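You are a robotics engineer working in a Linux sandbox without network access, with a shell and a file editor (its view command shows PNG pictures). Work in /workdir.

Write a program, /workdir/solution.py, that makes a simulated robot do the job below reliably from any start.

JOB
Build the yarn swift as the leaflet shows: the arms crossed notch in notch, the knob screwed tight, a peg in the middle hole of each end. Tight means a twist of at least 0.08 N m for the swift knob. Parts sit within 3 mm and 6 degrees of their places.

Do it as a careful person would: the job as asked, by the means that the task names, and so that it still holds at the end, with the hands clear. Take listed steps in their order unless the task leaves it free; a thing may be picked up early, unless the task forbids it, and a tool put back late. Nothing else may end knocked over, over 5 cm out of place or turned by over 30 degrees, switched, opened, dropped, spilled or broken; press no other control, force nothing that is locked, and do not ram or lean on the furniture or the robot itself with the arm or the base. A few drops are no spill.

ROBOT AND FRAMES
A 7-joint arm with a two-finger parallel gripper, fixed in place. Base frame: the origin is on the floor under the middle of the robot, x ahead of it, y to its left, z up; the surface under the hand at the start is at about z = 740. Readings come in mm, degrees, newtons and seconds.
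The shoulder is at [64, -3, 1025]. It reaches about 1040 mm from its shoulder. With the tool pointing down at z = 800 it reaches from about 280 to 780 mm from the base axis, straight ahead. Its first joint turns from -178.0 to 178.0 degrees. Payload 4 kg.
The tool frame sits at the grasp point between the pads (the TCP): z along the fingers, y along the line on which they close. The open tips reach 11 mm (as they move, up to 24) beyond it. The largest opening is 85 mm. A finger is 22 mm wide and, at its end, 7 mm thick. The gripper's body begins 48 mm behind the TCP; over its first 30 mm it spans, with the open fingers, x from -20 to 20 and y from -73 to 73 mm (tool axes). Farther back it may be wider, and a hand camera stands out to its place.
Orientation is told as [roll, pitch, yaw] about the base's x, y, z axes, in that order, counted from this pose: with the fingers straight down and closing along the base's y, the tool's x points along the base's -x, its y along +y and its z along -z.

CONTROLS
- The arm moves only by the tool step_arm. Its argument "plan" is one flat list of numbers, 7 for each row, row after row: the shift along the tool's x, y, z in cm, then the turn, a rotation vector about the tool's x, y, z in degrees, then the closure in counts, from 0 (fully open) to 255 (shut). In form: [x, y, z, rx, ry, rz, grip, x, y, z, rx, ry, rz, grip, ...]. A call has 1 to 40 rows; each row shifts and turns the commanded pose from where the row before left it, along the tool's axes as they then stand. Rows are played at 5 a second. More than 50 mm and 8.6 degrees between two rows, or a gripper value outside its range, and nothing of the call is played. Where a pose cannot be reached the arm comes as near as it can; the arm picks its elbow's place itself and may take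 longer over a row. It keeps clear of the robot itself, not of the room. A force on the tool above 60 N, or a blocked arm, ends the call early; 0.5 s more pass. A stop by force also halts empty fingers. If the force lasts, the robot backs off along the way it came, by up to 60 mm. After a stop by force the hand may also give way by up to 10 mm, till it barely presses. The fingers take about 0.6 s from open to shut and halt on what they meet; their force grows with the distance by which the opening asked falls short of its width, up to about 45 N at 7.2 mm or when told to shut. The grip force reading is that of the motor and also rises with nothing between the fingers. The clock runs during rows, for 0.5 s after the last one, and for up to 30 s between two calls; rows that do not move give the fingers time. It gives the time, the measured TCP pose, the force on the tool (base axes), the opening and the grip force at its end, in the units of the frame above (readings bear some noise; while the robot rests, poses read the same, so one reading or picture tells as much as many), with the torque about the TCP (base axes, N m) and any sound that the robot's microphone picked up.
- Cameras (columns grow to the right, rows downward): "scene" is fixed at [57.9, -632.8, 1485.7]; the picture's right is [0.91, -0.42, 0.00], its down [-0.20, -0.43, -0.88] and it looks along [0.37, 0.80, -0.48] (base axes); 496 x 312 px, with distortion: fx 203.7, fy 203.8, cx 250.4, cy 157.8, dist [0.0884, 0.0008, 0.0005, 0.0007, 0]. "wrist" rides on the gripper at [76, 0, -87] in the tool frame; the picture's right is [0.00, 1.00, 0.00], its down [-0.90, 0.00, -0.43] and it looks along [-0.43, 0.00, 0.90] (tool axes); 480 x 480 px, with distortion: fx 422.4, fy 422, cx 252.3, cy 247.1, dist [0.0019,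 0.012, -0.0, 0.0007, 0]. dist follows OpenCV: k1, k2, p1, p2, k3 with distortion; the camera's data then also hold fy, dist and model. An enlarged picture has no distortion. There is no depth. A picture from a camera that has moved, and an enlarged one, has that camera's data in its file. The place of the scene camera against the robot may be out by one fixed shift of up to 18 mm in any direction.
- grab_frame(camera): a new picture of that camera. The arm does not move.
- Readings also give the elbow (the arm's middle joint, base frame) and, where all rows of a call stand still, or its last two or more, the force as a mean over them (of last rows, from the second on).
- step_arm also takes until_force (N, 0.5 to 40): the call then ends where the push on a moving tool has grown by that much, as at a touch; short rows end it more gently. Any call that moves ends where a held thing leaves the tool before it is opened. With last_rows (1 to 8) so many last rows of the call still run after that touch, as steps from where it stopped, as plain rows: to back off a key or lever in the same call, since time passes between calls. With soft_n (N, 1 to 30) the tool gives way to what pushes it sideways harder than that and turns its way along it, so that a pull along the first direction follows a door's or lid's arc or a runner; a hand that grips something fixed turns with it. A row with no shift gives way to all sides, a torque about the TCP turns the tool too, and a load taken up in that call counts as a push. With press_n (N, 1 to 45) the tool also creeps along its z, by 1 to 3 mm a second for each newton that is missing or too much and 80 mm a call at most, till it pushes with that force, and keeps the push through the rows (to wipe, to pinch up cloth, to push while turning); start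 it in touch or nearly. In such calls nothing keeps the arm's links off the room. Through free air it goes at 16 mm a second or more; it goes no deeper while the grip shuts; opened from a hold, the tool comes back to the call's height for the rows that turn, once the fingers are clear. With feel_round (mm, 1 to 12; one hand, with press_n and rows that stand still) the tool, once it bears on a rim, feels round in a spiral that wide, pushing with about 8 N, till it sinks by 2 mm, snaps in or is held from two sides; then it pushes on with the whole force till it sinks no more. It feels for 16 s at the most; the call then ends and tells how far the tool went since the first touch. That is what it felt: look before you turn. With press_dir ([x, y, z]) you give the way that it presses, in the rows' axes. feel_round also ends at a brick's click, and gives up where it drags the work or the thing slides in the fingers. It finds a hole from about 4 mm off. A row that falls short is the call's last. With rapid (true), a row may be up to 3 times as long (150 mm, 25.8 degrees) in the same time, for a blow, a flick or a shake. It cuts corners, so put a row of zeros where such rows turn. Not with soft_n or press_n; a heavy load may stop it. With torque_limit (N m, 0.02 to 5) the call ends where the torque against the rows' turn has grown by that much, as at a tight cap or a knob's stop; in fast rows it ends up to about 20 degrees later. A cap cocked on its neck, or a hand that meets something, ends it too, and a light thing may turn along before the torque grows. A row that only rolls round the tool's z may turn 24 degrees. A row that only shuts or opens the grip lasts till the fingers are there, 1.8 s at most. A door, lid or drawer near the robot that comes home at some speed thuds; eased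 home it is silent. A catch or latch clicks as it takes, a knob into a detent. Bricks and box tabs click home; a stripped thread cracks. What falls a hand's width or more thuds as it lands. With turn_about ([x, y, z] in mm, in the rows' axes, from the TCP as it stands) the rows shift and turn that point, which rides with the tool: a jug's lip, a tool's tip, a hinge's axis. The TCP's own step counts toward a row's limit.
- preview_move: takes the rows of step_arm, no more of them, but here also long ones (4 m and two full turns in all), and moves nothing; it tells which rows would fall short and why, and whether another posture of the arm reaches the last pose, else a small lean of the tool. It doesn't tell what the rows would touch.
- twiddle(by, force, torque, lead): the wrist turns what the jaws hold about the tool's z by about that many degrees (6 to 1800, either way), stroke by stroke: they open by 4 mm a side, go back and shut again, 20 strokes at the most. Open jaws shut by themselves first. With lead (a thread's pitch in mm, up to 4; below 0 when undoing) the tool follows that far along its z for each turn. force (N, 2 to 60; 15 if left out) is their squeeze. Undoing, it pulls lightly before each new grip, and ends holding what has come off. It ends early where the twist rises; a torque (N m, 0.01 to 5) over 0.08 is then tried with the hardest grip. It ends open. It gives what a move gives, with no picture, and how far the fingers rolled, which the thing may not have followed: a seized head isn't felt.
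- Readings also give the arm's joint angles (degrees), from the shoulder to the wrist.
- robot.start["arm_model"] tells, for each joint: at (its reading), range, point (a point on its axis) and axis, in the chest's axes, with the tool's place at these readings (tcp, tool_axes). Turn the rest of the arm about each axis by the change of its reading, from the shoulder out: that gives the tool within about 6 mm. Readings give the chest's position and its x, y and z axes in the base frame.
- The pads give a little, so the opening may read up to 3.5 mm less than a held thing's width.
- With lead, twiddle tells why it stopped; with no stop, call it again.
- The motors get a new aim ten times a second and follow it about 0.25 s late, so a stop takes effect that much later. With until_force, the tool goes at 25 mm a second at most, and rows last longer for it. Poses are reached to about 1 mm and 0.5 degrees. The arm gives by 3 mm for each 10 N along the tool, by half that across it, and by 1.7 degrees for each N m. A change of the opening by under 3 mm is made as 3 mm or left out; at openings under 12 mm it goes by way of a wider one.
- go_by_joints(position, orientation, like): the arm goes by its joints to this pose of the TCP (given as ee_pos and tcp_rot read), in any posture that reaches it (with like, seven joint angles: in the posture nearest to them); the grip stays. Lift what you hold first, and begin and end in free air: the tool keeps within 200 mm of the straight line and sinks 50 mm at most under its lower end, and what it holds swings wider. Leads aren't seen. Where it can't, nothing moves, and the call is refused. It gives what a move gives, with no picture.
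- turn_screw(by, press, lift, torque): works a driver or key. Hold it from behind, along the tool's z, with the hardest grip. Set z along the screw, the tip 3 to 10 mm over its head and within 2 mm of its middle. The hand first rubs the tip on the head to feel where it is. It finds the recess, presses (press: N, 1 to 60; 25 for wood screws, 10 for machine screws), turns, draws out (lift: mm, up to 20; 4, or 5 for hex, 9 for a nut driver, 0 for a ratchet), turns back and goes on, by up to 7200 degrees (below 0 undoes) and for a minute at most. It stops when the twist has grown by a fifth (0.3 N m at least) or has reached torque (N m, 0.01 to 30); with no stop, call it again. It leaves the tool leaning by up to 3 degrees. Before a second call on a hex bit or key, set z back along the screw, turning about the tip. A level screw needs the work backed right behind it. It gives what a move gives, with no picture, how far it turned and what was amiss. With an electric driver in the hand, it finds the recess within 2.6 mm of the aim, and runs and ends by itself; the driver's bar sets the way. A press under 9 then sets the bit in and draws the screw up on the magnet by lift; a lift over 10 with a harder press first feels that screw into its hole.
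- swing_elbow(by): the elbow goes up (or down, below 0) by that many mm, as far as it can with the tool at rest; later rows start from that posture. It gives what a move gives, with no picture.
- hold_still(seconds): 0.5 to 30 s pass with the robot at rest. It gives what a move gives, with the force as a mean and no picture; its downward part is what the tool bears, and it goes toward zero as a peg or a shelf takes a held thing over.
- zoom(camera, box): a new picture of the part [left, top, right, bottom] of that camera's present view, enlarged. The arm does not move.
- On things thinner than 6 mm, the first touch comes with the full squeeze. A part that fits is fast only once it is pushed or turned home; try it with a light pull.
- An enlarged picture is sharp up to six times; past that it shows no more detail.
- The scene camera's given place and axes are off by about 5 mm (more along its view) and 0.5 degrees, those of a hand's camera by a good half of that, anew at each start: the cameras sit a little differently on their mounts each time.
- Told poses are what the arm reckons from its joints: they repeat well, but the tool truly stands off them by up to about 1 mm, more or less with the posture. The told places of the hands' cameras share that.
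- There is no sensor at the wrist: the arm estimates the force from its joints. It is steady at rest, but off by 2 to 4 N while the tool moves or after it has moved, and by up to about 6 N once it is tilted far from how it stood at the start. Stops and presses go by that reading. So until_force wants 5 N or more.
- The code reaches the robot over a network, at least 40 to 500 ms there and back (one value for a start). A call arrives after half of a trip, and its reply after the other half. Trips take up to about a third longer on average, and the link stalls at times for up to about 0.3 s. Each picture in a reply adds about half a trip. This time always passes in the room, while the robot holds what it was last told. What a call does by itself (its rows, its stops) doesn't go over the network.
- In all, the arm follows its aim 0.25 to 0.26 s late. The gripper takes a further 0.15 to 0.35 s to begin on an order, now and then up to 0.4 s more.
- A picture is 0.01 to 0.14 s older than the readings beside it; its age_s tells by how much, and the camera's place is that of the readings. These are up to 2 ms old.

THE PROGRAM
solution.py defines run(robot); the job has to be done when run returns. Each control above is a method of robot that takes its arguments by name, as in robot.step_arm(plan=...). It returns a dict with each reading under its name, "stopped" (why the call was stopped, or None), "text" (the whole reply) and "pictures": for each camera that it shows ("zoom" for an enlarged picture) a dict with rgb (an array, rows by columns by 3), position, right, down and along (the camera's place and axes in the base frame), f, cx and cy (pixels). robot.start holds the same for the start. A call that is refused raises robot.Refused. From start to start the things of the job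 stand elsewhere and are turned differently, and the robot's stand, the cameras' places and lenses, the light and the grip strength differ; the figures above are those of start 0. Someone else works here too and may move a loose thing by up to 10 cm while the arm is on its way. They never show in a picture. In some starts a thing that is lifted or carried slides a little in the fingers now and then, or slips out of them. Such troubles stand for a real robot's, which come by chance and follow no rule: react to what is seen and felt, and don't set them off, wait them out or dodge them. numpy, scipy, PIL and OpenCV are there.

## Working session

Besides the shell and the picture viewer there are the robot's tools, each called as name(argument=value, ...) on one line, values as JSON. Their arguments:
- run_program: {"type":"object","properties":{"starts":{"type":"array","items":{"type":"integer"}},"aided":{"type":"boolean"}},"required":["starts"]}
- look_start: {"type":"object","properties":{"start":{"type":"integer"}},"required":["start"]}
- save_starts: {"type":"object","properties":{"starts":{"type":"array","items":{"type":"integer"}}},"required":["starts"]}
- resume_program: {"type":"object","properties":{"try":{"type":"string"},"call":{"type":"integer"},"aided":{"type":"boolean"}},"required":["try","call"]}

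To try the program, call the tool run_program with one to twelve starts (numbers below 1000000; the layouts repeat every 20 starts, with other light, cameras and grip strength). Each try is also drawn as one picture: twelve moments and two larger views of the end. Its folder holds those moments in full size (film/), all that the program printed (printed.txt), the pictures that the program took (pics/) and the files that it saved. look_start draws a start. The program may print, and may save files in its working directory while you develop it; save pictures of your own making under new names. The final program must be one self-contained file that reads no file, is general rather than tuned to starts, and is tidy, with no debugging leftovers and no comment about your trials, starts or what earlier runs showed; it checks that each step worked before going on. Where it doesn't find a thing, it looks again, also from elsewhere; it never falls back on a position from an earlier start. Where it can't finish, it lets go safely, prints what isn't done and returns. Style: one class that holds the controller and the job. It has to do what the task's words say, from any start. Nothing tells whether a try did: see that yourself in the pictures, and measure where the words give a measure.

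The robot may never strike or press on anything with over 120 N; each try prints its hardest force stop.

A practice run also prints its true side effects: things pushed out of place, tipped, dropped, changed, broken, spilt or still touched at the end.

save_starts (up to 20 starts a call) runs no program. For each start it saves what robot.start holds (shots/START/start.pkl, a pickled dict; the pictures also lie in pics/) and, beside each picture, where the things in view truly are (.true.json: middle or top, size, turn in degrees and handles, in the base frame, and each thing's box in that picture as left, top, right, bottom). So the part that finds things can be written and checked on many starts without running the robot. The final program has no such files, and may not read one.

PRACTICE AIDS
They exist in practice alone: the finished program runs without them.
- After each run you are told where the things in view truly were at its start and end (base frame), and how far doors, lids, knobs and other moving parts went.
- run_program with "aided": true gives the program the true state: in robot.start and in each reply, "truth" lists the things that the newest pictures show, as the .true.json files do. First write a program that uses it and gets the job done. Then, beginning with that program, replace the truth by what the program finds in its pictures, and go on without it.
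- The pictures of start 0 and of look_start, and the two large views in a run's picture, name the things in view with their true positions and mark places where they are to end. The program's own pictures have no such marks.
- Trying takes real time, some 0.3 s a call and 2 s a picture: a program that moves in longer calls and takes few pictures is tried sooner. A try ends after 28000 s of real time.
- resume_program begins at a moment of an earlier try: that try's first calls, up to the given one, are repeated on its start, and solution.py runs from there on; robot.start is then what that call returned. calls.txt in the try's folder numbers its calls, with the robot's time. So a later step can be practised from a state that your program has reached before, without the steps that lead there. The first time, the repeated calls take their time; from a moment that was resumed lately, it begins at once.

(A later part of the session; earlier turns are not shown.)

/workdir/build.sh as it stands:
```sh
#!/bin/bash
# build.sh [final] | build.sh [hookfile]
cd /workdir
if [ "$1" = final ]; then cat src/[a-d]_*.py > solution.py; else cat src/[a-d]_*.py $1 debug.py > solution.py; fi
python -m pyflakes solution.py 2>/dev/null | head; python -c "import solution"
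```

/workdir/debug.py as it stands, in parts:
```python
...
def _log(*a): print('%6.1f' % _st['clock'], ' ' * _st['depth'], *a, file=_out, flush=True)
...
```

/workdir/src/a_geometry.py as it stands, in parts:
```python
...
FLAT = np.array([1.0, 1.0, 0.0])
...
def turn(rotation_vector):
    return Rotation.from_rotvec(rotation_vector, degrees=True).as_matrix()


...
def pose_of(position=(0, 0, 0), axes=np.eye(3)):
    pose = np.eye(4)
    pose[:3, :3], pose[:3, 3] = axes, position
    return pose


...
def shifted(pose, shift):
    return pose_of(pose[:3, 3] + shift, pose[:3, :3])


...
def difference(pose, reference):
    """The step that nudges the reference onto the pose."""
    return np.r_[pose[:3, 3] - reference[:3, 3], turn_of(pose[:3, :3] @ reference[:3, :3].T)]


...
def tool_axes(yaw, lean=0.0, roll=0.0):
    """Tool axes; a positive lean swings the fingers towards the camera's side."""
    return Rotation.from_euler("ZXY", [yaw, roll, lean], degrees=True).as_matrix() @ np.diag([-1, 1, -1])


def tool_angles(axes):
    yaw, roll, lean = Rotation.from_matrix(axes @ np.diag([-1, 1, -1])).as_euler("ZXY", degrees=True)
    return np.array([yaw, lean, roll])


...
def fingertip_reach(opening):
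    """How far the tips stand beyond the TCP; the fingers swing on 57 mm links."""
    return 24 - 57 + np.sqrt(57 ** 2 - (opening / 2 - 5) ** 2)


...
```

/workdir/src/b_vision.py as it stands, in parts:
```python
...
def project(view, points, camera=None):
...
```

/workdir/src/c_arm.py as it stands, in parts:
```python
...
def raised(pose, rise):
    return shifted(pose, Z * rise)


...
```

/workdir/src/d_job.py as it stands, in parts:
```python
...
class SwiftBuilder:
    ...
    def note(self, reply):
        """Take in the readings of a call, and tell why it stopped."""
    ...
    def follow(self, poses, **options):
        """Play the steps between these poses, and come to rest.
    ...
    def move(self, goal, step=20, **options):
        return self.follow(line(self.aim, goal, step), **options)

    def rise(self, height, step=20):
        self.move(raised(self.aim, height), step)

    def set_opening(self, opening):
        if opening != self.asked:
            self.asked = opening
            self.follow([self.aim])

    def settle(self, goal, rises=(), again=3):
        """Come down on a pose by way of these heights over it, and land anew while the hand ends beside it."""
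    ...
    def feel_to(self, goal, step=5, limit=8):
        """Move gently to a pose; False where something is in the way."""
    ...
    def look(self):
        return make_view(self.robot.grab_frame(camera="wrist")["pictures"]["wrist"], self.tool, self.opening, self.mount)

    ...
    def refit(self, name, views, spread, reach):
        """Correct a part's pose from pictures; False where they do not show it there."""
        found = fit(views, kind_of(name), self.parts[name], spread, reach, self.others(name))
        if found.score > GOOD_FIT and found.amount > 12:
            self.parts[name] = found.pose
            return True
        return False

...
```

View /workdir/v/t1.png

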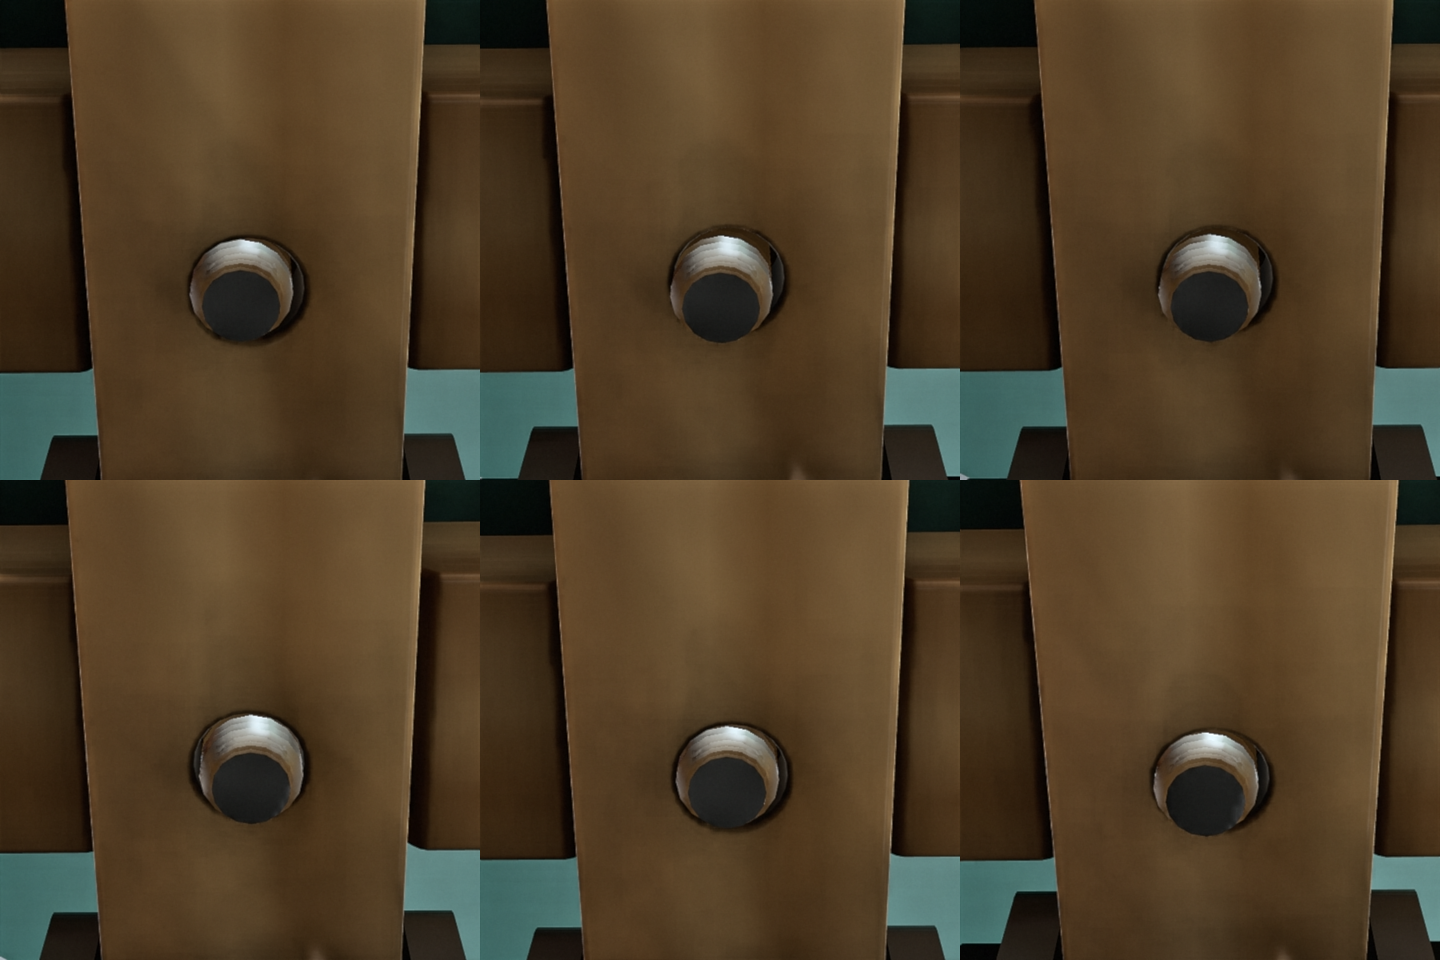

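```bash
cd /workdir && cat > h_x.py <<'E'
def HOOK(b):
    def tr():
        b.look(); _log([(t['centre'], t['yaw'], t['tilt']) for t in _st['truth'] if 'arm' in t['name'] or 'foot' in t['name']])
    goal = pose_of([492.4, 294.1, 814.6], tool_axes(-135.6))
    def at(dx, dy, h): return raised(shifted(goal, goal[:3, :3] @ [dx, dy, 0]), h)
    cur = b.tool
    for r in (1.0, 1.5, 0.6):
        for q in range(4):
            P = [at(r * np.cos(a), r * np.sin(a), 7.7) for a in np.radians(90 * q + np.linspace(15, 90, 6))]
            b.follow([cur] + P); cur = P[-1]
            _log(r, q, 'at', b.tool[:3, :3].T @ difference(b.tool, goal)[:3], b.tool[:3,:3].T @ b.force)
        tr()
    return True
E
./build.sh "state.py h_x.py"
```

```text
(no output)
```

resume_program(try="024_start1", call=100, aided=true)

```text
start 1: the program ran to its end; ended at 224 s after 15 calls; force stops 0; side effects: swift arm is still touched; picture: runs/027_start1/film.png
truly, at the start (base frame, mm): swift arm middle [395.0, 197.0, 758.0], turned -45.0 degrees; swift arm middle [435.0, 238.0, 758.0], turned -45.0 degrees; swift peg middle [296.0, 445.0, 802.0], turned -45.0 degrees; swift peg middle [254.0, 487.0, 802.0], turned -45.0 degrees; swift peg middle [346.0, 494.0, 802.0], turned -45.0 degrees; swift peg middle [303.0, 537.0, 802.0], turned -45.0 degrees; swift knob middle [620.0, 90.0, 762.0], turned 150.0 degrees; yarn swift project board middle [491.0, 293.0, 752.0], turned -45.0 degrees; swift foot middle [515.0, 318.0, 785.0], turned -45.0 degrees
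truly, at the end (base frame, mm): swift arm middle [515.0, 317.0, 798.0], turned -45.0 degrees; swift arm middle [515.0, 317.0, 808.0], turned 45.0 degrees; swift peg middle [296.0, 445.0, 802.0], turned -45.0 degrees; swift peg middle [254.0, 487.0, 802.0], turned -45.0 degrees; swift peg middle [346.0, 494.0, 802.0], turned -45.0 degrees; swift peg middle [303.0, 537.0, 802.0], turned -45.0 degrees; swift foot middle [515.0, 318.0, 785.0], turned -45.0 degrees; yarn swift project board middle [491.0, 293.0, 752.0], turned -45.0 degrees; yarn swift leaflet middle [714.0, 533.0, 873.0], turned -43.0 degrees
```

```bash
cd /workdir && grep -v 'settle\|LOOK' runs/027_start1/log.txt | cut -c1-230
```

```text
 197.5  STOP stopped in row 4: the force on the tool changed by as much as was asked None [492.3, 294.3, 824.1] [-0.8, 1.5, 1.4] 
 197.5  STOP stopped in row 4: the force on the tool changed by as much as was asked None [492.3, 294.3, 824.1] [-0.8, 1.5, 1.4] 
 199.6  1.0 0 at [ 0.76  0.1  -9.6 ] [ 0.71 -2.84 -3.49]
 201.7  1.0 1 at [ 0.4   0.05 -9.6 ] [ 2.12 -1.44 -2.79]
 203.8  1.0 2 at [ 0.05 -0.16 -9.2 ] [ 2.15  0.53 -3.59]
 205.9  1.0 3 at [ 0.02 -0.03 -9.3 ] [-0.28 -0.58 -3.7 ]
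 205.9  [([516.0, 317.0, 798.0], -45.0, 0), ([516.0, 317.0, 808.0], 45.0, 179), ([515.0, 318.0, 785.0], -45.0, 0)]
 208.4  1.5 0 at [ 0.03  0.09 -9.2 ] [ 1.05 -2.64 -3.48]
 210.5  1.5 1 at [-0.09 -0.03 -9.1 ] [ 3.62 -0.82 -3.18]
 212.6  1.5 2 at [-0.18 -0.21 -9.2 ] [ 2.51  1.87 -3.79]
 214.7  1.5 3 at [-0.13 -0.17 -9.2 ] [ 0.01 -0.16 -4.6 ]
 214.7  [([515.0, 317.0, 798.0], -45.0, 0), ([515.0, 317.0, 808.0], 45.0, 179), ([515.0, 318.0, 785.0], -45.0, 0)]
 217.1  0.6 0 at [-0.13  0.02 -9.3 ] [ 2.06  0.06 -2.9 ]
 219.2  0.6 1 at [-0.13  0.02 -9.3 ] [ 1.84 -0.01 -3.3 ]
 221.3  0.6 2 at [-0.2  -0.04 -9.3 ] [ 1.29  0.85 -3.39]
 223.5  0.6 3 at [-0.21 -0.05 -9.3 ] [-0.07  0.5  -4.1 ]
 223.5  [([515.0, 317.0, 798.0], -45.0, 0), ([515.0, 317.0, 808.0], 45.0, 179), ([515.0, 318.0, 785.0], -45.0, 0)]
 223.5  cpu 0.453807786
```

```bash
cd /workdir && cat > h_x.py <<'E'
def HOOK(b):
    ims = []
    def tr():
        v = b.look(); _log(b.force, [(t['centre'], t['yaw'], t['tilt']) for t in _st['truth'] if 'arm' in t['name'] or 'foot' in t['name']])
        c = project(v, b.parts['lower arm'][:3, 3] + 9 * Z)
        p = b.robot.zoom(camera='wrist', box=[int(c[0] - 80), int(c[1] - 80), int(c[0] + 80), int(c[1] + 80)])['pictures']['zoom']
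        ims.append(np.uint8(p['rgb'])[:, :, ::-1]); cv2.imwrite('all.png', np.hstack(ims))
    b.held = None
    b.set_opening(31); tr()
    b.set_opening(48); b.rise(45); b.set_opening(13)
    c = b.parts['lower arm'][:3, 3]
    g = pose_of(c + Z * (9 + fingertip_reach(13)), tool_axes(-135.6 + 90))
    b.move(raised(g, 40)); b.move(raised(g, 13)); tr()
    r = b.robot.step_arm(plan=[0,0,0,0,0,0,216] * 6, press_n=8, feel_round=3); b.note(r); _log(r['text'][-400:], r['stopped'], b.tool[:3,3] - g[:3,3])
    tr()
    return True
E
./build.sh "state.py h_x.py"
```

```text
(no output)
```

resume_program(try="024_start1", call=100, aided=true)

```text
start 1: the program ran to its end; ended at 229 s after 13 calls; force stops 0; side effects: swift foot is still touched; swift arm is still touched; swift arm is still touched; picture: runs/028_start1/film.png
truly, at the start (base frame, mm): swift arm middle [395.0, 197.0, 758.0], turned -45.0 degrees; swift arm middle [435.0, 238.0, 758.0], turned -45.0 degrees; swift peg middle [296.0, 445.0, 802.0], turned -45.0 degrees; swift peg middle [254.0, 487.0, 802.0], turned -45.0 degrees; swift peg middle [346.0, 494.0, 802.0], turned -45.0 degrees; swift peg middle [303.0, 537.0, 802.0], turned -45.0 degrees; swift knob middle [620.0, 90.0, 762.0], turned 150.0 degrees; yarn swift project board middle [491.0, 293.0, 752.0], turned -45.0 degrees; swift foot middle [515.0, 318.0, 785.0], turned -45.0 degrees
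truly, at the end (base frame, mm): swift arm middle [514.0, 318.0, 798.0], turned -46.0 degrees; swift arm middle [515.0, 318.0, 798.0], turned 44.0 degrees; swift peg middle [296.0, 445.0, 802.0], turned -45.0 degrees; swift peg middle [254.0, 487.0, 802.0], turned -45.0 degrees; swift peg middle [345.0, 494.0, 802.0], turned -45.0 degrees; swift peg middle [303.0, 537.0, 802.0], turned -45.0 degrees; swift foot middle [515.0, 318.0, 785.0], turned -45.0 degrees; yarn swift project board middle [490.0, 293.0, 752.0], turned -45.0 degrees; yarn swift leaflet middle [714.0, 533.0, 873.0], turned -43.0 degrees
```

```bash
cd /workdir && grep -v 'settle\|LOOK' runs/028_start1/log.txt | cut -c1-330; cp runs/028_start1/all.png v/t1.png
```

```text
 197.5  STOP stopped in row 4: the force on the tool changed by as much as was asked None [492.3, 294.3, 824.1] [-0.8, 1.5, 1.4] 
 197.5  STOP stopped in row 4: the force on the tool changed by as much as was asked None [492.3, 294.3, 824.1] [-0.8, 1.5, 1.4] 
 198.8  [-0.2, 1.7, 1.4] [([515.0, 318.0, 798.0], -45.0, 0), ([515.0, 318.0, 798.0], 45.0, 180), ([515.0, 318.0, 785.0], -45.0, 0)]
 209.6  [-0.2, -0.4, 0.7] [([515.0, 318.0, 798.0], -45.0, 0), ([515.0, 318.0, 798.0], 45.0, 180), ([515.0, 318.0, 785.0], -45.0, 0)]
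 228.2  force: [3.95, -0.33, 8.74]
wrist_torque: [0.19, 0.03, 0.06]
grip_width: 13.2
grasp_force: 0.8
joint angles: [30.5, 44.8, -8.3, 81.6, 7.5, 53.5, 93.6]
elbow: [318.0, 144.9, 1323.8]
joints allow a turn about the tool's z of: [320.0, -120.0]
the tool went since the first touch: [-4.6, 1.2, -0.1]
chest position: [-0.1, 0.0, 1024.9]
chest axes: [[1.0, 0.0, 0.0], [0.0, 1.0, 0.0001], [0.0, -0.0001, 1.0]] None [-4.53  0.98 -0.01]
 228.2  [6.0, -0.9, 9.4] [([515.0, 318.0, 798.0], -46.0, 0), ([515.0, 318.0, 798.0], 44.0, 180), ([515.0, 318.0, 785.0], -45.0, 0)]
 228.2  cpu 0.520463791
```

View /workdir/v/t1.png

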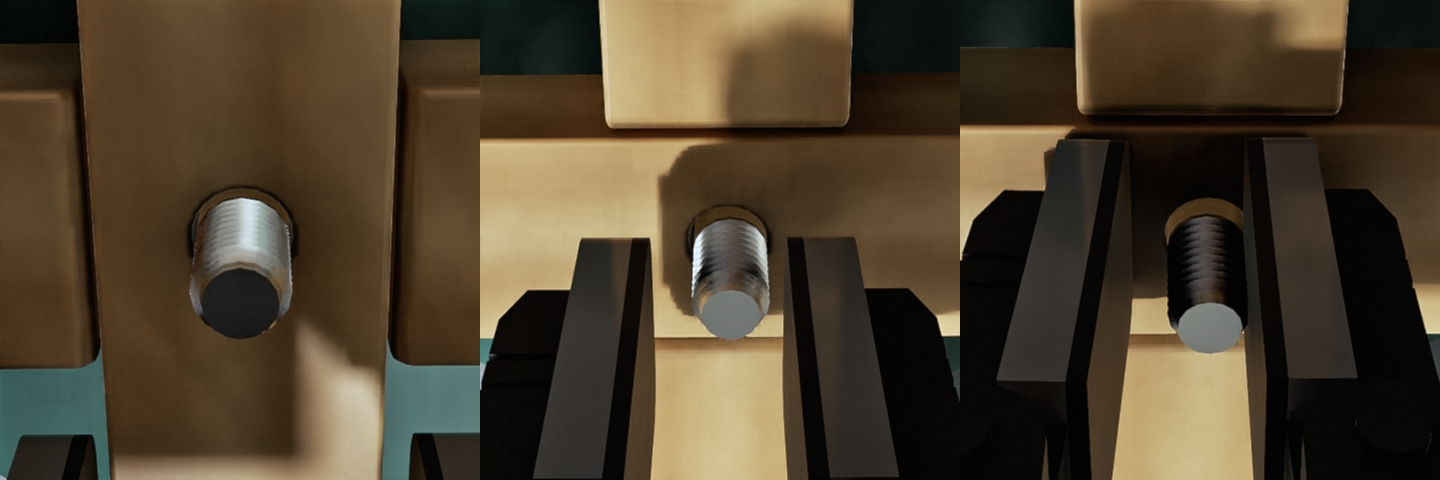

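```bash
cd /workdir && cat > h_x.py <<'E'
def HOOK(b):
    rng = np.random.default_rng(1)
    def tr():
        v = b.look(); T = [(t['centre'], t['yaw'], t['tilt']) for t in _st['truth'] if 'arm' in t['name'] or 'foot' in t['name']]
        return v, T
    b.held = None
    b.set_opening(31)
    for k in range(24):
        v, T = tr()
        b.parts['upper arm'] = pose_of(b.parts['upper arm'][:3, 3] * FLAT + Z * T[1][0][2], b.parts['upper arm'][:3, :3])
        b.refit('upper arm', [v], (2, 2, 1, 1, 1, 2), 3)
        g = b.parts['upper arm'] @ inv(b.in_hand); g = pose_of(g[:3, 3], tool_axes(tool_angles(g[:3, :3])[0]))
        b.move(g, 5); b.set_opening(0)
        g = pose_of(g[:3, 3] * FLAT + Z * 814.6, g[:3, :3])
        e = np.r_[rng.normal(0, 0.6, 2), 0]; dy = rng.normal(0, 0.7)
        b.move(raised(g, 13), 3)
        c = b.parts['upper arm'][:3, 3]
        g = shifted(pose_of(c, turn(Z * dy)) @ pose_of(-c) @ g, e)
        b.settle(raised(g, 11), (2.5,), 1)
        ok = b.feel_to(raised(g, 3), 1.5, 6); h = b.tool[2, 3] - g[2, 3]
        b.set_opening(31); v, T = tr()
        _log('RES', k, e[:2], '%.1f' % dy, ok, '%.1f' % h, T)
    return True
E
./build.sh "state.py h_x.py"
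```

```text
(no output)
```

resume_program(try="024_start1", call=100, aided=true)

```text
start 1: the program ran to its end; ended at 517 s after 260 calls; force stops 0; side effects: none; picture: runs/029_start1/film.png
truly, at the start (base frame, mm): swift arm middle [395.0, 197.0, 758.0], turned -45.0 degrees; swift arm middle [435.0, 238.0, 758.0], turned -45.0 degrees; swift peg middle [296.0, 445.0, 802.0], turned -45.0 degrees; swift peg middle [254.0, 487.0, 802.0], turned -45.0 degrees; swift peg middle [346.0, 494.0, 802.0], turned -45.0 degrees; swift peg middle [303.0, 537.0, 802.0], turned -45.0 degrees; swift knob middle [620.0, 90.0, 762.0], turned 150.0 degrees; yarn swift project board middle [491.0, 293.0, 752.0], turned -45.0 degrees; swift foot middle [515.0, 318.0, 785.0], turned -45.0 degrees
truly, at the end (base frame, mm): swift arm middle [516.0, 318.0, 798.0], turned -49.0 degrees; swift arm middle [516.0, 317.0, 798.0], turned 41.0 degrees; swift peg middle [296.0, 445.0, 802.0], turned -45.0 degrees; swift peg middle [254.0, 487.0, 802.0], turned -45.0 degrees; swift peg middle [346.0, 494.0, 802.0], turned -45.0 degrees; swift peg middle [303.0, 537.0, 802.0], turned -45.0 degrees; swift foot middle [516.0, 318.0, 785.0], turned -45.0 degrees; yarn swift project board middle [491.0, 293.0, 752.0], turned -45.0 degrees; yarn swift leaflet middle [714.0, 533.0, 873.0], turned -43.0 degrees
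```

```bash
cd /workdir && grep 'RES\|Trace\|Error' runs/029_start1/log.txt | cut -c1-230
```

```text
 211.9  RES 0 [0.21 0.49] 0.2 False 9.2 [([515.0, 318.0, 798.0], -45.0, 0), ([516.0, 318.0, 798.0], 44.0, 180), ([515.0, 318.0, 785.0], -45.0, 0)]
 223.8  RES 1 [-0.78  0.54] 0.3 False 10.1 [([515.0, 318.0, 798.0], -45.0, 0), ([516.0, 318.0, 798.0], 44.0, 180), ([515.0, 318.0, 785.0], -45.0, 0)]
 237.0  RES 2 [-0.32  0.35] 0.3 False 9.7 [([516.0, 318.0, 798.0], -46.0, 0), ([515.0, 318.0, 798.0], 44.0, 180), ([516.0, 318.0, 785.0], -45.0, 0)]
 249.1  RES 3 [0.18 0.02] 0.4 True 3.1 [([515.0, 318.0, 798.0], -46.0, 0), ([515.0, 318.0, 798.0], 45.0, 180), ([516.0, 318.0, 785.0], -45.0, 0)]
 261.3  RES 4 [-0.44 -0.1 ] -0.3 True 3.6 [([515.0, 318.0, 798.0], -45.0, 0), ([515.0, 318.0, 798.0], 44.0, 180), ([516.0, 318.0, 785.0], -45.0, 0)]
 273.4  RES 5 [0.36 0.02] -0.2 False 8.4 [([515.0, 318.0, 798.0], -46.0, 0), ([516.0, 318.0, 798.0], 44.0, 180), ([516.0, 318.0, 785.0], -45.0, 0)]
 286.9  RES 6 [-0.47 -0.15] 0.0 False 9.7 [([516.0, 318.0, 798.0], -46.0, 0), ([516.0, 318.0, 798.0], 44.0, 180), ([516.0, 318.0, 785.0], -45.0, 0)]
 300.1  RES 7 [-0.17  0.78] 0.7 False 10.6 [([516.0, 318.0, 798.0], -46.0, 0), ([516.0, 318.0, 798.0], 44.0, 180), ([516.0, 318.0, 785.0], -45.0, 0)]
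 313.1  RES 8 [-1.63 -1.13] -0.1 True 3.9 [([516.0, 318.0, 798.0], -46.0, 0), ([515.0, 318.0, 798.0], 44.0, 180), ([516.0, 318.0, 785.0], -45.0, 0)]
 326.8  RES 9 [-0.25  0.13] 0.2 False 8.6 [([516.0, 318.0, 798.0], -46.0, 0), ([516.0, 318.0, 798.0], 44.0, 180), ([516.0, 318.0, 785.0], -45.0, 0)]
 340.3  RES 10 [ 1.27 -0.67] -0.3 False 9.2 [([516.0, 318.0, 798.0], -46.0, 0), ([516.0, 317.0, 798.0], 43.0, 180), ([516.0, 318.0, 785.0], -45.0, 0)]
 353.5  RES 11 [1.23 0.39] 0.5 False 9.6 [([516.0, 318.0, 798.0], -46.0, 0), ([516.0, 318.0, 798.0], 44.0, 180), ([516.0, 318.0, 785.0], -45.0, 0)]
 367.2  RES 12 [-0.31 -0.99] 0.1 False 9.5 [([516.0, 317.0, 798.0], -46.0, 0), ([516.0, 317.0, 798.0], 44.0, 180), ([516.0, 318.0, 785.0], -45.0, 0)]
 381.1  RES 13 [ 0.07 -0.74] -0.5 False 9.0 [([515.0, 317.0, 798.0], -46.0, 0), ([516.0, 317.0, 798.0], 43.0, 180), ([516.0, 317.0, 785.0], -45.0, 0)]
 395.4  RES 14 [-0.04 -0.57] -0.1 False 10.3 [([516.0, 318.0, 798.0], -47.0, 0), ([516.0, 317.0, 798.0], 43.0, 180), ([516.0, 318.0, 785.0], -45.0, 0)]
 409.3  RES 15 [0.06 0.02] -0.4 False 9.6 [([516.0, 318.0, 798.0], -47.0, 0), ([516.0, 317.0, 798.0], 43.0, 180), ([516.0, 317.0, 785.0], -45.0, 0)]
 422.7  RES 16 [0.36 0.53] 0.2 False 9.9 [([516.0, 318.0, 798.0], -47.0, 0), ([516.0, 317.0, 798.0], 43.0, 180), ([516.0, 318.0, 785.0], -45.0, 0)]
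 436.2  RES 17 [-0.49  0.44] -0.4 False 9.6 [([516.0, 318.0, 798.0], -47.0, 0), ([516.0, 318.0, 798.0], 42.0, 180), ([516.0, 317.0, 785.0], -45.0, 0)]
 449.4  RES 18 [ 0.53 -0.64] 0.6 False 9.9 [([516.0, 318.0, 798.0], -47.0, 0), ([516.0, 317.0, 798.0], 43.0, 180), ([516.0, 318.0, 785.0], -45.0, 0)]
 462.4  RES 19 [-0.01 -0.75] -0.2 False 9.7 [([516.0, 317.0, 798.0], -47.0, 0), ([516.0, 317.0, 798.0], 42.0, 180), ([516.0, 317.0, 785.0], -45.0, 0)]
 475.8  RES 20 [0.03 0.16] -0.7 False 10.2 [([516.0, 317.0, 798.0], -48.0, 0), ([516.0, 317.0, 798.0], 42.0, 180), ([516.0, 317.0, 785.0], -45.0, 0)]
 489.8  RES 21 [-0.66  0.12] -0.3 False 9.4 [([516.0, 318.0, 798.0], -48.0, 0), ([516.0, 317.0, 798.0], 42.0, 180), ([516.0, 317.0, 785.0], -45.0, 0)]
 503.5  RES 22 [0.14 0.46] -1.2 False 9.5 [([517.0, 318.0, 798.0], -49.0, 0), ([516.0, 318.0, 798.0], 41.0, 180), ([516.0, 317.0, 785.0], -45.0, 0)]
 516.4  RES 23 [0.15 0.73] -0.2 False 10.1 [([516.0, 318.0, 798.0], -49.0, 0), ([517.0, 317.0, 798.0], 41.0, 180), ([516.0, 318.0, 785.0], -45.0, 0)]
```

```bash
cd /workdir && grep -B9 '!! fit_peg' runs/024_start1/log.txt | cut -c1-200; grep -A1 'refit \(upper\|lower\) arm . . 8' runs/024_start[14]/log.txt | grep '= ' | cut -c1-200
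```

```text
 939.9      = True [ 0.5   0.31  0.65 -0.08 -0.06 -0.39] F [1.2, 0.2, -0.3]
 939.9    LOOK 84 <380.2 303.7 800.9|-88.6 -0.2 0.1>
 939.9    check_hold .
 939.9      in hand [-70.64   0.04  18.49] [57.3   0.11  0.52] sc 0.83 w 16.0 err [-0.2 -1.  -1. ] tilt 90 yaw -179.0
 949.4   LOOK 85 <434.6 167.1 911.6|-57.9 89.6 0.5>
 949.4   check_hold .
 949.4     in hand [-70.66  -0.16  18.66] [57.3   0.27  0.54] sc 0.87 w 16.0 err [-0.3  0.3 -1.2] tilt 1 yaw -89.0
 949.4   refit upper arm . . 8
 949.4     = False sc 0.00 n 0 [515.61 315.77 797.8 ] ax [  0.77  -0.69 -57.29] h -136.2 err [-0.4 -0.2 -0.2] tilt 180 yaw 44.0
 949.4  !! fit_peg RuntimeError('the upper arm is not where it was') 
--
1009.6      = True [ 0.09 -0.3  -0.16  0.02 -0.03  0.01] F [-0.9, 0.1, -0.2]
1009.6    LOOK 94 <460.7 104.5 802.4|115.2 -28.2 0.0>
1009.6    check_hold .
1009.6      in hand [-59.6   -0.01  55.02] [ 50.73   0.2  -26.63] sc 0.87 w 16.4 err [-0.8  0.4 -0.4] tilt 90 yaw 28.0
1027.1   LOOK 95 <441.5 169.7 920.4|-50.3 61.4 0.3>
1027.1   check_hold .
1027.1     in hand [-59.46  -0.23  54.85] [ 50.69   0.32 -26.71] sc 0.85 w 16.0 err [-0.4  0.6 -1.1] tilt 1 yaw 136.0
1027.1   refit upper arm . . 8
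1027.1     = False sc 0.91 n 8 [515.76 315.88 797.59] ax [  0.74  -0.69 -57.29] h -136.3 err [-0.2 -0.1 -0.4] tilt 180 yaw 44.0
1027.1  !! fit_peg RuntimeError('the upper arm is not where it was') 
runs/024_start1/log.txt-  75.9      = True sc 0.95 n 345 [394.62 197.12 757.75] ax [-0.   0.  57.3] h 134.9 err [-0.4  0.1 -0.2] tilt 0 yaw -45.0
runs/024_start1/log.txt-  75.9      = True sc 0.96 n 419 [435.   237.37 757.75] ax [  0.   -0.  -57.3] h 134.9 err [-0.  -0.6 -0.2] tilt 180 yaw -45.0
runs/024_start1/log.txt- 708.9     = True sc 0.98 n 80 [516.84 316.27 797.73] ax [ -0.6    0.51 -57.29] h -135.8 err [ 0.8 -0.7 -0.3] tilt 180 yaw 44.0
runs/024_start1/log.txt- 756.4     = True sc 0.85 n 58 [516.61 316.01 797.73] ax [ -0.11  -0.16 -57.3 ] h -135.5 err [ 0.6 -1.  -0.3] tilt 180 yaw 44.0
runs/024_start1/log.txt- 803.1     = True sc 0.95 n 53 [516.75 316.38 797.82] ax [-0.22 -0.15 57.3 ] h 134.3 err [-0.2 -0.6 -0.2] tilt 0 yaw -46.0
runs/024_start1/log.txt- 820.8     = True sc 0.96 n 50 [516.88 316.11 797.82] ax [-0.38 -0.32 57.3 ] h 134.3 err [ 0.9  0.1 -0.2] tilt 0 yaw -46.0
runs/024_start1/log.txt- 872.7     = True sc 0.96 n 57 [516.52 316.47 797.82] ax [-0.63 -0.82 57.29] h 133.5 err [ 0.5  0.5 -0.2] tilt 0 yaw -46.0
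runs/024_start1/log.txt- 949.4     = False sc 0.00 n 0 [515.61 315.77 797.8 ] ax [  0.77  -0.69 -57.29] h -136.2 err [-0.4 -0.2 -0.2] tilt 180 yaw 44.0
runs/024_start1/log.txt-1027.1     = False sc 0.91 n 8 [515.76 315.88 797.59] ax [  0.74  -0.69 -57.29] h -136.3 err [-0.2 -0.1 -0.4] tilt 180 yaw 44.0
runs/024_start1/log.txt-1081.5     = True sc 0.95 n 80 [516.4  315.66 797.52] ax [ -0.63   0.45 -57.29] h -136.0 err [ 0.4 -0.3 -0.5] tilt 180 yaw 44.0
runs/024_start4/log.txt-  65.4      = True sc 0.94 n 331 [431.6  161.07 758.4 ] ax [-0.   0.  57.3] h 135.3 err [ 0.6 -0.9  0.4] tilt 0 yaw -45.0
runs/024_start4/log.txt-  65.4      = True sc 0.96 n 423 [471.64 201.61 758.4 ] ax [  0.   -0.  -57.3] h 135.3 err [ 0.6 -0.4  0.4] tilt 180 yaw -45.0
runs/024_start4/log.txt- 442.6     = True sc 0.97 n 80 [550.15 282.38 798.41] ax [  0.92  -0.73 -57.29] h -134.3 err [-0.8 -0.6  0.4] tilt 180 yaw 45.0
runs/024_start4/log.txt- 485.0     = True sc 0.84 n 56 [550.46 282.57 798.41] ax [  0.66  -0.12 -57.3 ] h -135.2 err [-0.5  0.6  0.4] tilt 180 yaw 45.0
runs/024_start4/log.txt- 519.2     = True sc 0.89 n 54 [550.9  281.89 798.41] ax [ 0.3  0.2 57.3] h 135.4 err [-0.1 -1.1  0.4] tilt 0 yaw -45.0
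runs/024_start4/log.txt- 561.1     = True sc 0.94 n 82 [550.42 281.53 798.41] ax [-0.24 -0.37 57.3 ] h 135.9 err [-0.6 -1.5  0.4] tilt 0 yaw -44.0
```

```bash
cd /workdir && awk '$1>860' runs/024_start1/log.txt | cut -c1-190 | grep -v ' settle\| feel_to\|refit .*\. \.\|= None' | awk '$1<940 || ($1>949 && $1<1010)' | grep -v 'LOOK\|check_hold' | head -80
```

```text
 872.7     in hand [-27.31  -0.21  59.03] [ 23.91   0.43 -52.07] sc 0.88 w 16.4 err [-0.6 -0.2 -0.3] tilt 1 yaw 91.0
 872.7     = True sc 0.96 n 57 [516.52 316.47 797.82] ax [-0.63 -0.82 57.29] h 133.5 err [ 0.5  0.5 -0.2] tilt 0 yaw -46.0
 885.9     = True [ 0.33 -0.01 -0.14 -0.01 -0.03 -0.18] F [0.5, 0.9, 2.3]
 885.9     in hand [-27.4   -0.11  58.99] [ 24.02   0.32 -52.02] sc 0.82 w 16.4 err [-0.6 -0.2  0.3] tilt 1 yaw 91.0
 885.9     = True sc 0.98 n 34 [516.48 316.52 797.82] ax [-0.85 -0.65 57.29] h 133.5 err [ 0.5  0.5 -0.2] tilt 0 yaw -46.0
 891.2   release
 895.3     = .
 895.3     = True sc 0.95 n 67 [516.69 316.5  797.82] ax [-0.22 -0.18 57.3 ] h 133.3 err [-0.3  0.5 -0.2] tilt 0 yaw -46.0
 895.3     = True sc 0.86 n 136 [619.8  207.14 791.71] ax [-0.24  0.2  57.3 ] h 135.4 err [-0.4  0.3 -1.3] tilt 0 yaw 91.0
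 895.3  look_round
 908.6     = True sc 0.71 n 74 [515.85 316.39 749.19] ax [-0.27 -0.05 57.3 ] h -0.0 err [-0.3  0.4  0.2] tilt 0 yaw -45.0
 908.6     = True sc 0.83 n 276 [516.38 316.07 797.88] ax [ 0.03 -0.48 57.3 ] h 133.5 err [-0.6  0.1 -0.1] tilt 0 yaw -46.0
 908.6     = True sc 0.82 n 197 [515.61 315.77 797.8 ] ax [  0.77  -0.69 -57.29] h -136.2 err [-0.4 -0.2 -0.2] tilt 180 yaw 44.0
 908.6     = True sc 0.84 n 114 [624.16 420.17 791.55] ax [ 0.1  -0.03 57.3 ] h 60.0 err [ 0.2  0.1 -1.4] tilt 0 yaw 31.0
 908.6     = True sc 0.79 n 173 [618.63 206.32 791.66] ax [ 0.64  0.57 57.29] h 135.4 err [-0.8 -0.2 -1.4] tilt 0 yaw 91.0
 908.6     = False sc 0.38 n 110 [408.92 211.31 791.47] ax [ 0.22 -0.15 57.3 ] h -30.0 err [ 28.1 -74.8  86.5] tilt 90 yaw -178.0
 908.6     = True sc 0.71 n 255 [412.93 425.76 792.35] ax [ 0.17 -0.28 57.3 ] h -30.0 err [ 0.1  0.5 -0.6] tilt 0 yaw -74.0
 908.6     = True sc 0.82 n 97 [515.58 315.64 809.05] ax [-0.11 -0.22 57.3 ] h -110.6 err [-0.4 -0.4  0.1] tilt 0 yaw -161.0
 908.6   find third peg
 912.9    rough third peg 1 0.81 0.72 0.71 0.70 [385.7  232.01 802.82] ax [ -1.45  55.38 -14.65] h -87.5
 912.9    rough third peg 1 0.42 0.40 0.40 0.38 [379.95 284.82 799.33] ax [ 16.24 -48.43 -25.96] h 112.5
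 912.9    rough third peg 1 0.27 0.27 0.24 0.23 [390.46 379.67 801.64] ax [ -6.49 -52.57 -21.84] h 74.9
 912.9    rough third peg 1 0.38 0.38 0.37 0.36 [389.03 279.65 799.77] ax [ -8.12 -51.16 -24.49] h 74.8
 912.9    rough third peg 1 0.44 [401.55 213.78 791.6 ] ax [ 1.81 -2.58 57.21] h -30.0
 912.9    confirm third peg .
 922.0     rough third peg 2 0.89 0.71 0.54 0.51 [382.22 233.27 757.87] ax [-1.73 57.27 -0.1 ] h -46.1
 922.0       = True sc 0.89 n 307 [382.2  233.23 757.58] ax [-1.71 57.27  0.  ] h 2.4 err [-0.4 -0.8  0.6] tilt 90 yaw -178.0
 922.0      = True sc 0.89 n 307 [382.2  233.23 757.58] ax [-1.71 57.27  0.  ] h 2.4 err [-0.4 -0.8  0.6] tilt 90 yaw -178.0
 922.0  fit_peg upper arm 1
 922.0   grasp third peg .
 922.0    plan third peg . None
 922.0      = <380.1 303.2 775.2|-88.3 0.0 0.0>
 927.1      = True sc 0.87 n 162 [381.85 233.52 757.67] ax [-1.71 57.27 -0.03] h -14.2 err [-0.7 -0.5  0.6] tilt 90 yaw -178.0
 930.9      = True [-0.36  0.2  -0.09 -0.17 -0.1  -0.31] F [-1.5, 0.8, 2.1]
 930.9      = True sc 0.91 n 169 [381.86 233.54 757.64] ax [-1.71 57.27 -0.06] h -30.0 err [-0.7 -0.5  0.6] tilt 90 yaw -178.0
 937.8     = True
 937.8   lift
 939.9      = True [ 0.5   0.31  0.65 -0.08 -0.06 -0.39] F [1.2, 0.2, -0.3]
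 939.9      in hand [-70.64   0.04  18.49] [57.3   0.11  0.52] sc 0.83 w 16.0 err [-0.2 -1.  -1. ] tilt 90 yaw -179.0
 949.4     in hand [-70.66  -0.16  18.66] [57.3   0.27  0.54] sc 0.87 w 16.0 err [-0.3  0.3 -1.2] tilt 1 yaw -89.0
 949.4     = False sc 0.00 n 0 [515.61 315.77 797.8 ] ax [  0.77  -0.69 -57.29] h -136.2 err [-0.4 -0.2 -0.2] tilt 180 yaw 44.0
 949.4  !! fit_peg RuntimeError('the upper arm is not where it was') 
 949.4  let_go
 949.4   put_down
 949.4   !! put_down RuntimeError('there is no place for the third peg') 
 954.5     = True [ 0.8   0.   -0.47  0.04 -0.    0.  ] F [-1.1, 0.7, 3.4]
 955.8   unwind
 967.5  look_round
 976.9     = True sc 0.77 n 75 [516.01 316.57 749.49] ax [-0.3  -0.09 57.3 ] h -0.0 err [-0.2  0.5  0.5] tilt 0 yaw -45.0
 976.9     = True sc 0.81 n 277 [516.21 316.   797.77] ax [-0.07 -0.4  57.3 ] h 133.5 err [-0.8  0.  -0.2] tilt 0 yaw -46.0
 976.9     = True sc 0.86 n 222 [515.76 315.88 797.59] ax [  0.74  -0.69 -57.29] h -136.3 err [-0.2 -0.1 -0.4] tilt 180 yaw 44.0
 976.9     = True sc 0.86 n 121 [624.6  420.09 791.38] ax [ 0.07 -0.04 57.3 ] h 60.0 err [ 0.7  0.  -1.6] tilt 0 yaw 31.0
 976.9     = True sc 0.85 n 169 [617.89 205.39 791.73] ax [ 1.04  0.93 57.28] h 135.4 err [-1.2 -0.8 -1.3] tilt 0 yaw 91.0
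 976.9     = True sc 0.66 n 258 [412.74 426.42 792.09] ax [ 0.4  -0.49 57.3 ] h -30.0 err [ 0.1  1.  -0.9] tilt 0 yaw -74.0
 976.9     = True sc 0.81 n 98 [515.42 315.77 808.82] ax [-0.03 -0.25 57.3 ] h -110.6 err [-0.6 -0.3 -0.2] tilt 0 yaw -161.0
 976.9     = False sc 0.10 n 240 [426.09 182.76 748.32] ax [-0.65  0.65 57.29] h 122.1 err [-24.5  55.4  43.3] tilt 90 yaw 28.0
 976.9   find third peg
 981.2    rough third peg 1 0.77 0.72 0.69 0.65 [427.35 174.22 756.91] ax [ 24.3  -51.86  -1.82] h 115.3
 981.2    rough third peg 1 0.42 0.40 0.39 0.38 [377.45 209.85 751.62] ax [ 38.49 -35.29  23.58] h -40.5
 981.2    rough third peg 1 0.44 0.33 0.33 0.32 [412.16 228.31 752.9 ] ax [ 17.46 -46.64  28.33] h -77.1
 981.2    rough third peg 1 0.38 0.37 0.36 0.34 [466.16  37.96 752.05] ax [-7.85 49.74 27.34] h 96.2
 981.2    rough third peg 1 0.13 [422.62 181.47 748.4 ] ax [-0.16  1.43 57.28] h 122.1
 981.2    confirm third peg .
 990.5     rough third peg 2 0.88 0.63 0.49 0.48 [428.07 174.67 757.37] ax [ 24.23 -51.92  -0.65] h 114.9
 990.5       = True sc 0.83 n 288 [428.12 174.69 757.57] ax [ 24.35 -51.87  -0.01] h 110.7 err [ 0.2 -0.4  0.6] tilt 90 yaw 28.0
 990.5      = True sc 0.83 n 288 [428.12 174.69 757.57] ax [ 24.35 -51.87  -0.01] h 110.7 err [ 0.2 -0.4  0.6] tilt 90 yaw 28.0
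 990.5  fit_peg upper arm 1
 990.5   grasp third peg .
 990.5    plan third peg . None
 990.5      = <461.1 104.5 777.6|115.1 -28.0 0.0>
 999.5      = True sc 0.84 n 171 [427.53 175.04 757.66] ax [ 24.35 -51.87  -0.06] h 114.5 err [-0.4 -0.   0.6] tilt 90 yaw 28.0
1003.4      = True [-0.08  0.24 -0.01 -0.3   0.05  0.04] F [1.0, 0.6, 1.8]
1003.4      = True sc 0.79 n 179 [427.53 174.94 757.56] ax [ 24.35 -51.87  -0.14] h 114.8 err [-0.4 -0.1  0.4] tilt 90 yaw 28.0
1007.5     = True
1007.5   lift
1009.6      = True [ 0.09 -0.3  -0.16  0.02 -0.03  0.01] F [-0.9, 0.1, -0.2]
1009.6      in hand [-59.6   -0.01  55.02] [ 50.73   0.2  -26.63] sc 0.87 w 16.4 err [-0.8  0.4 -0.4] tilt 90 yaw 28.0
```

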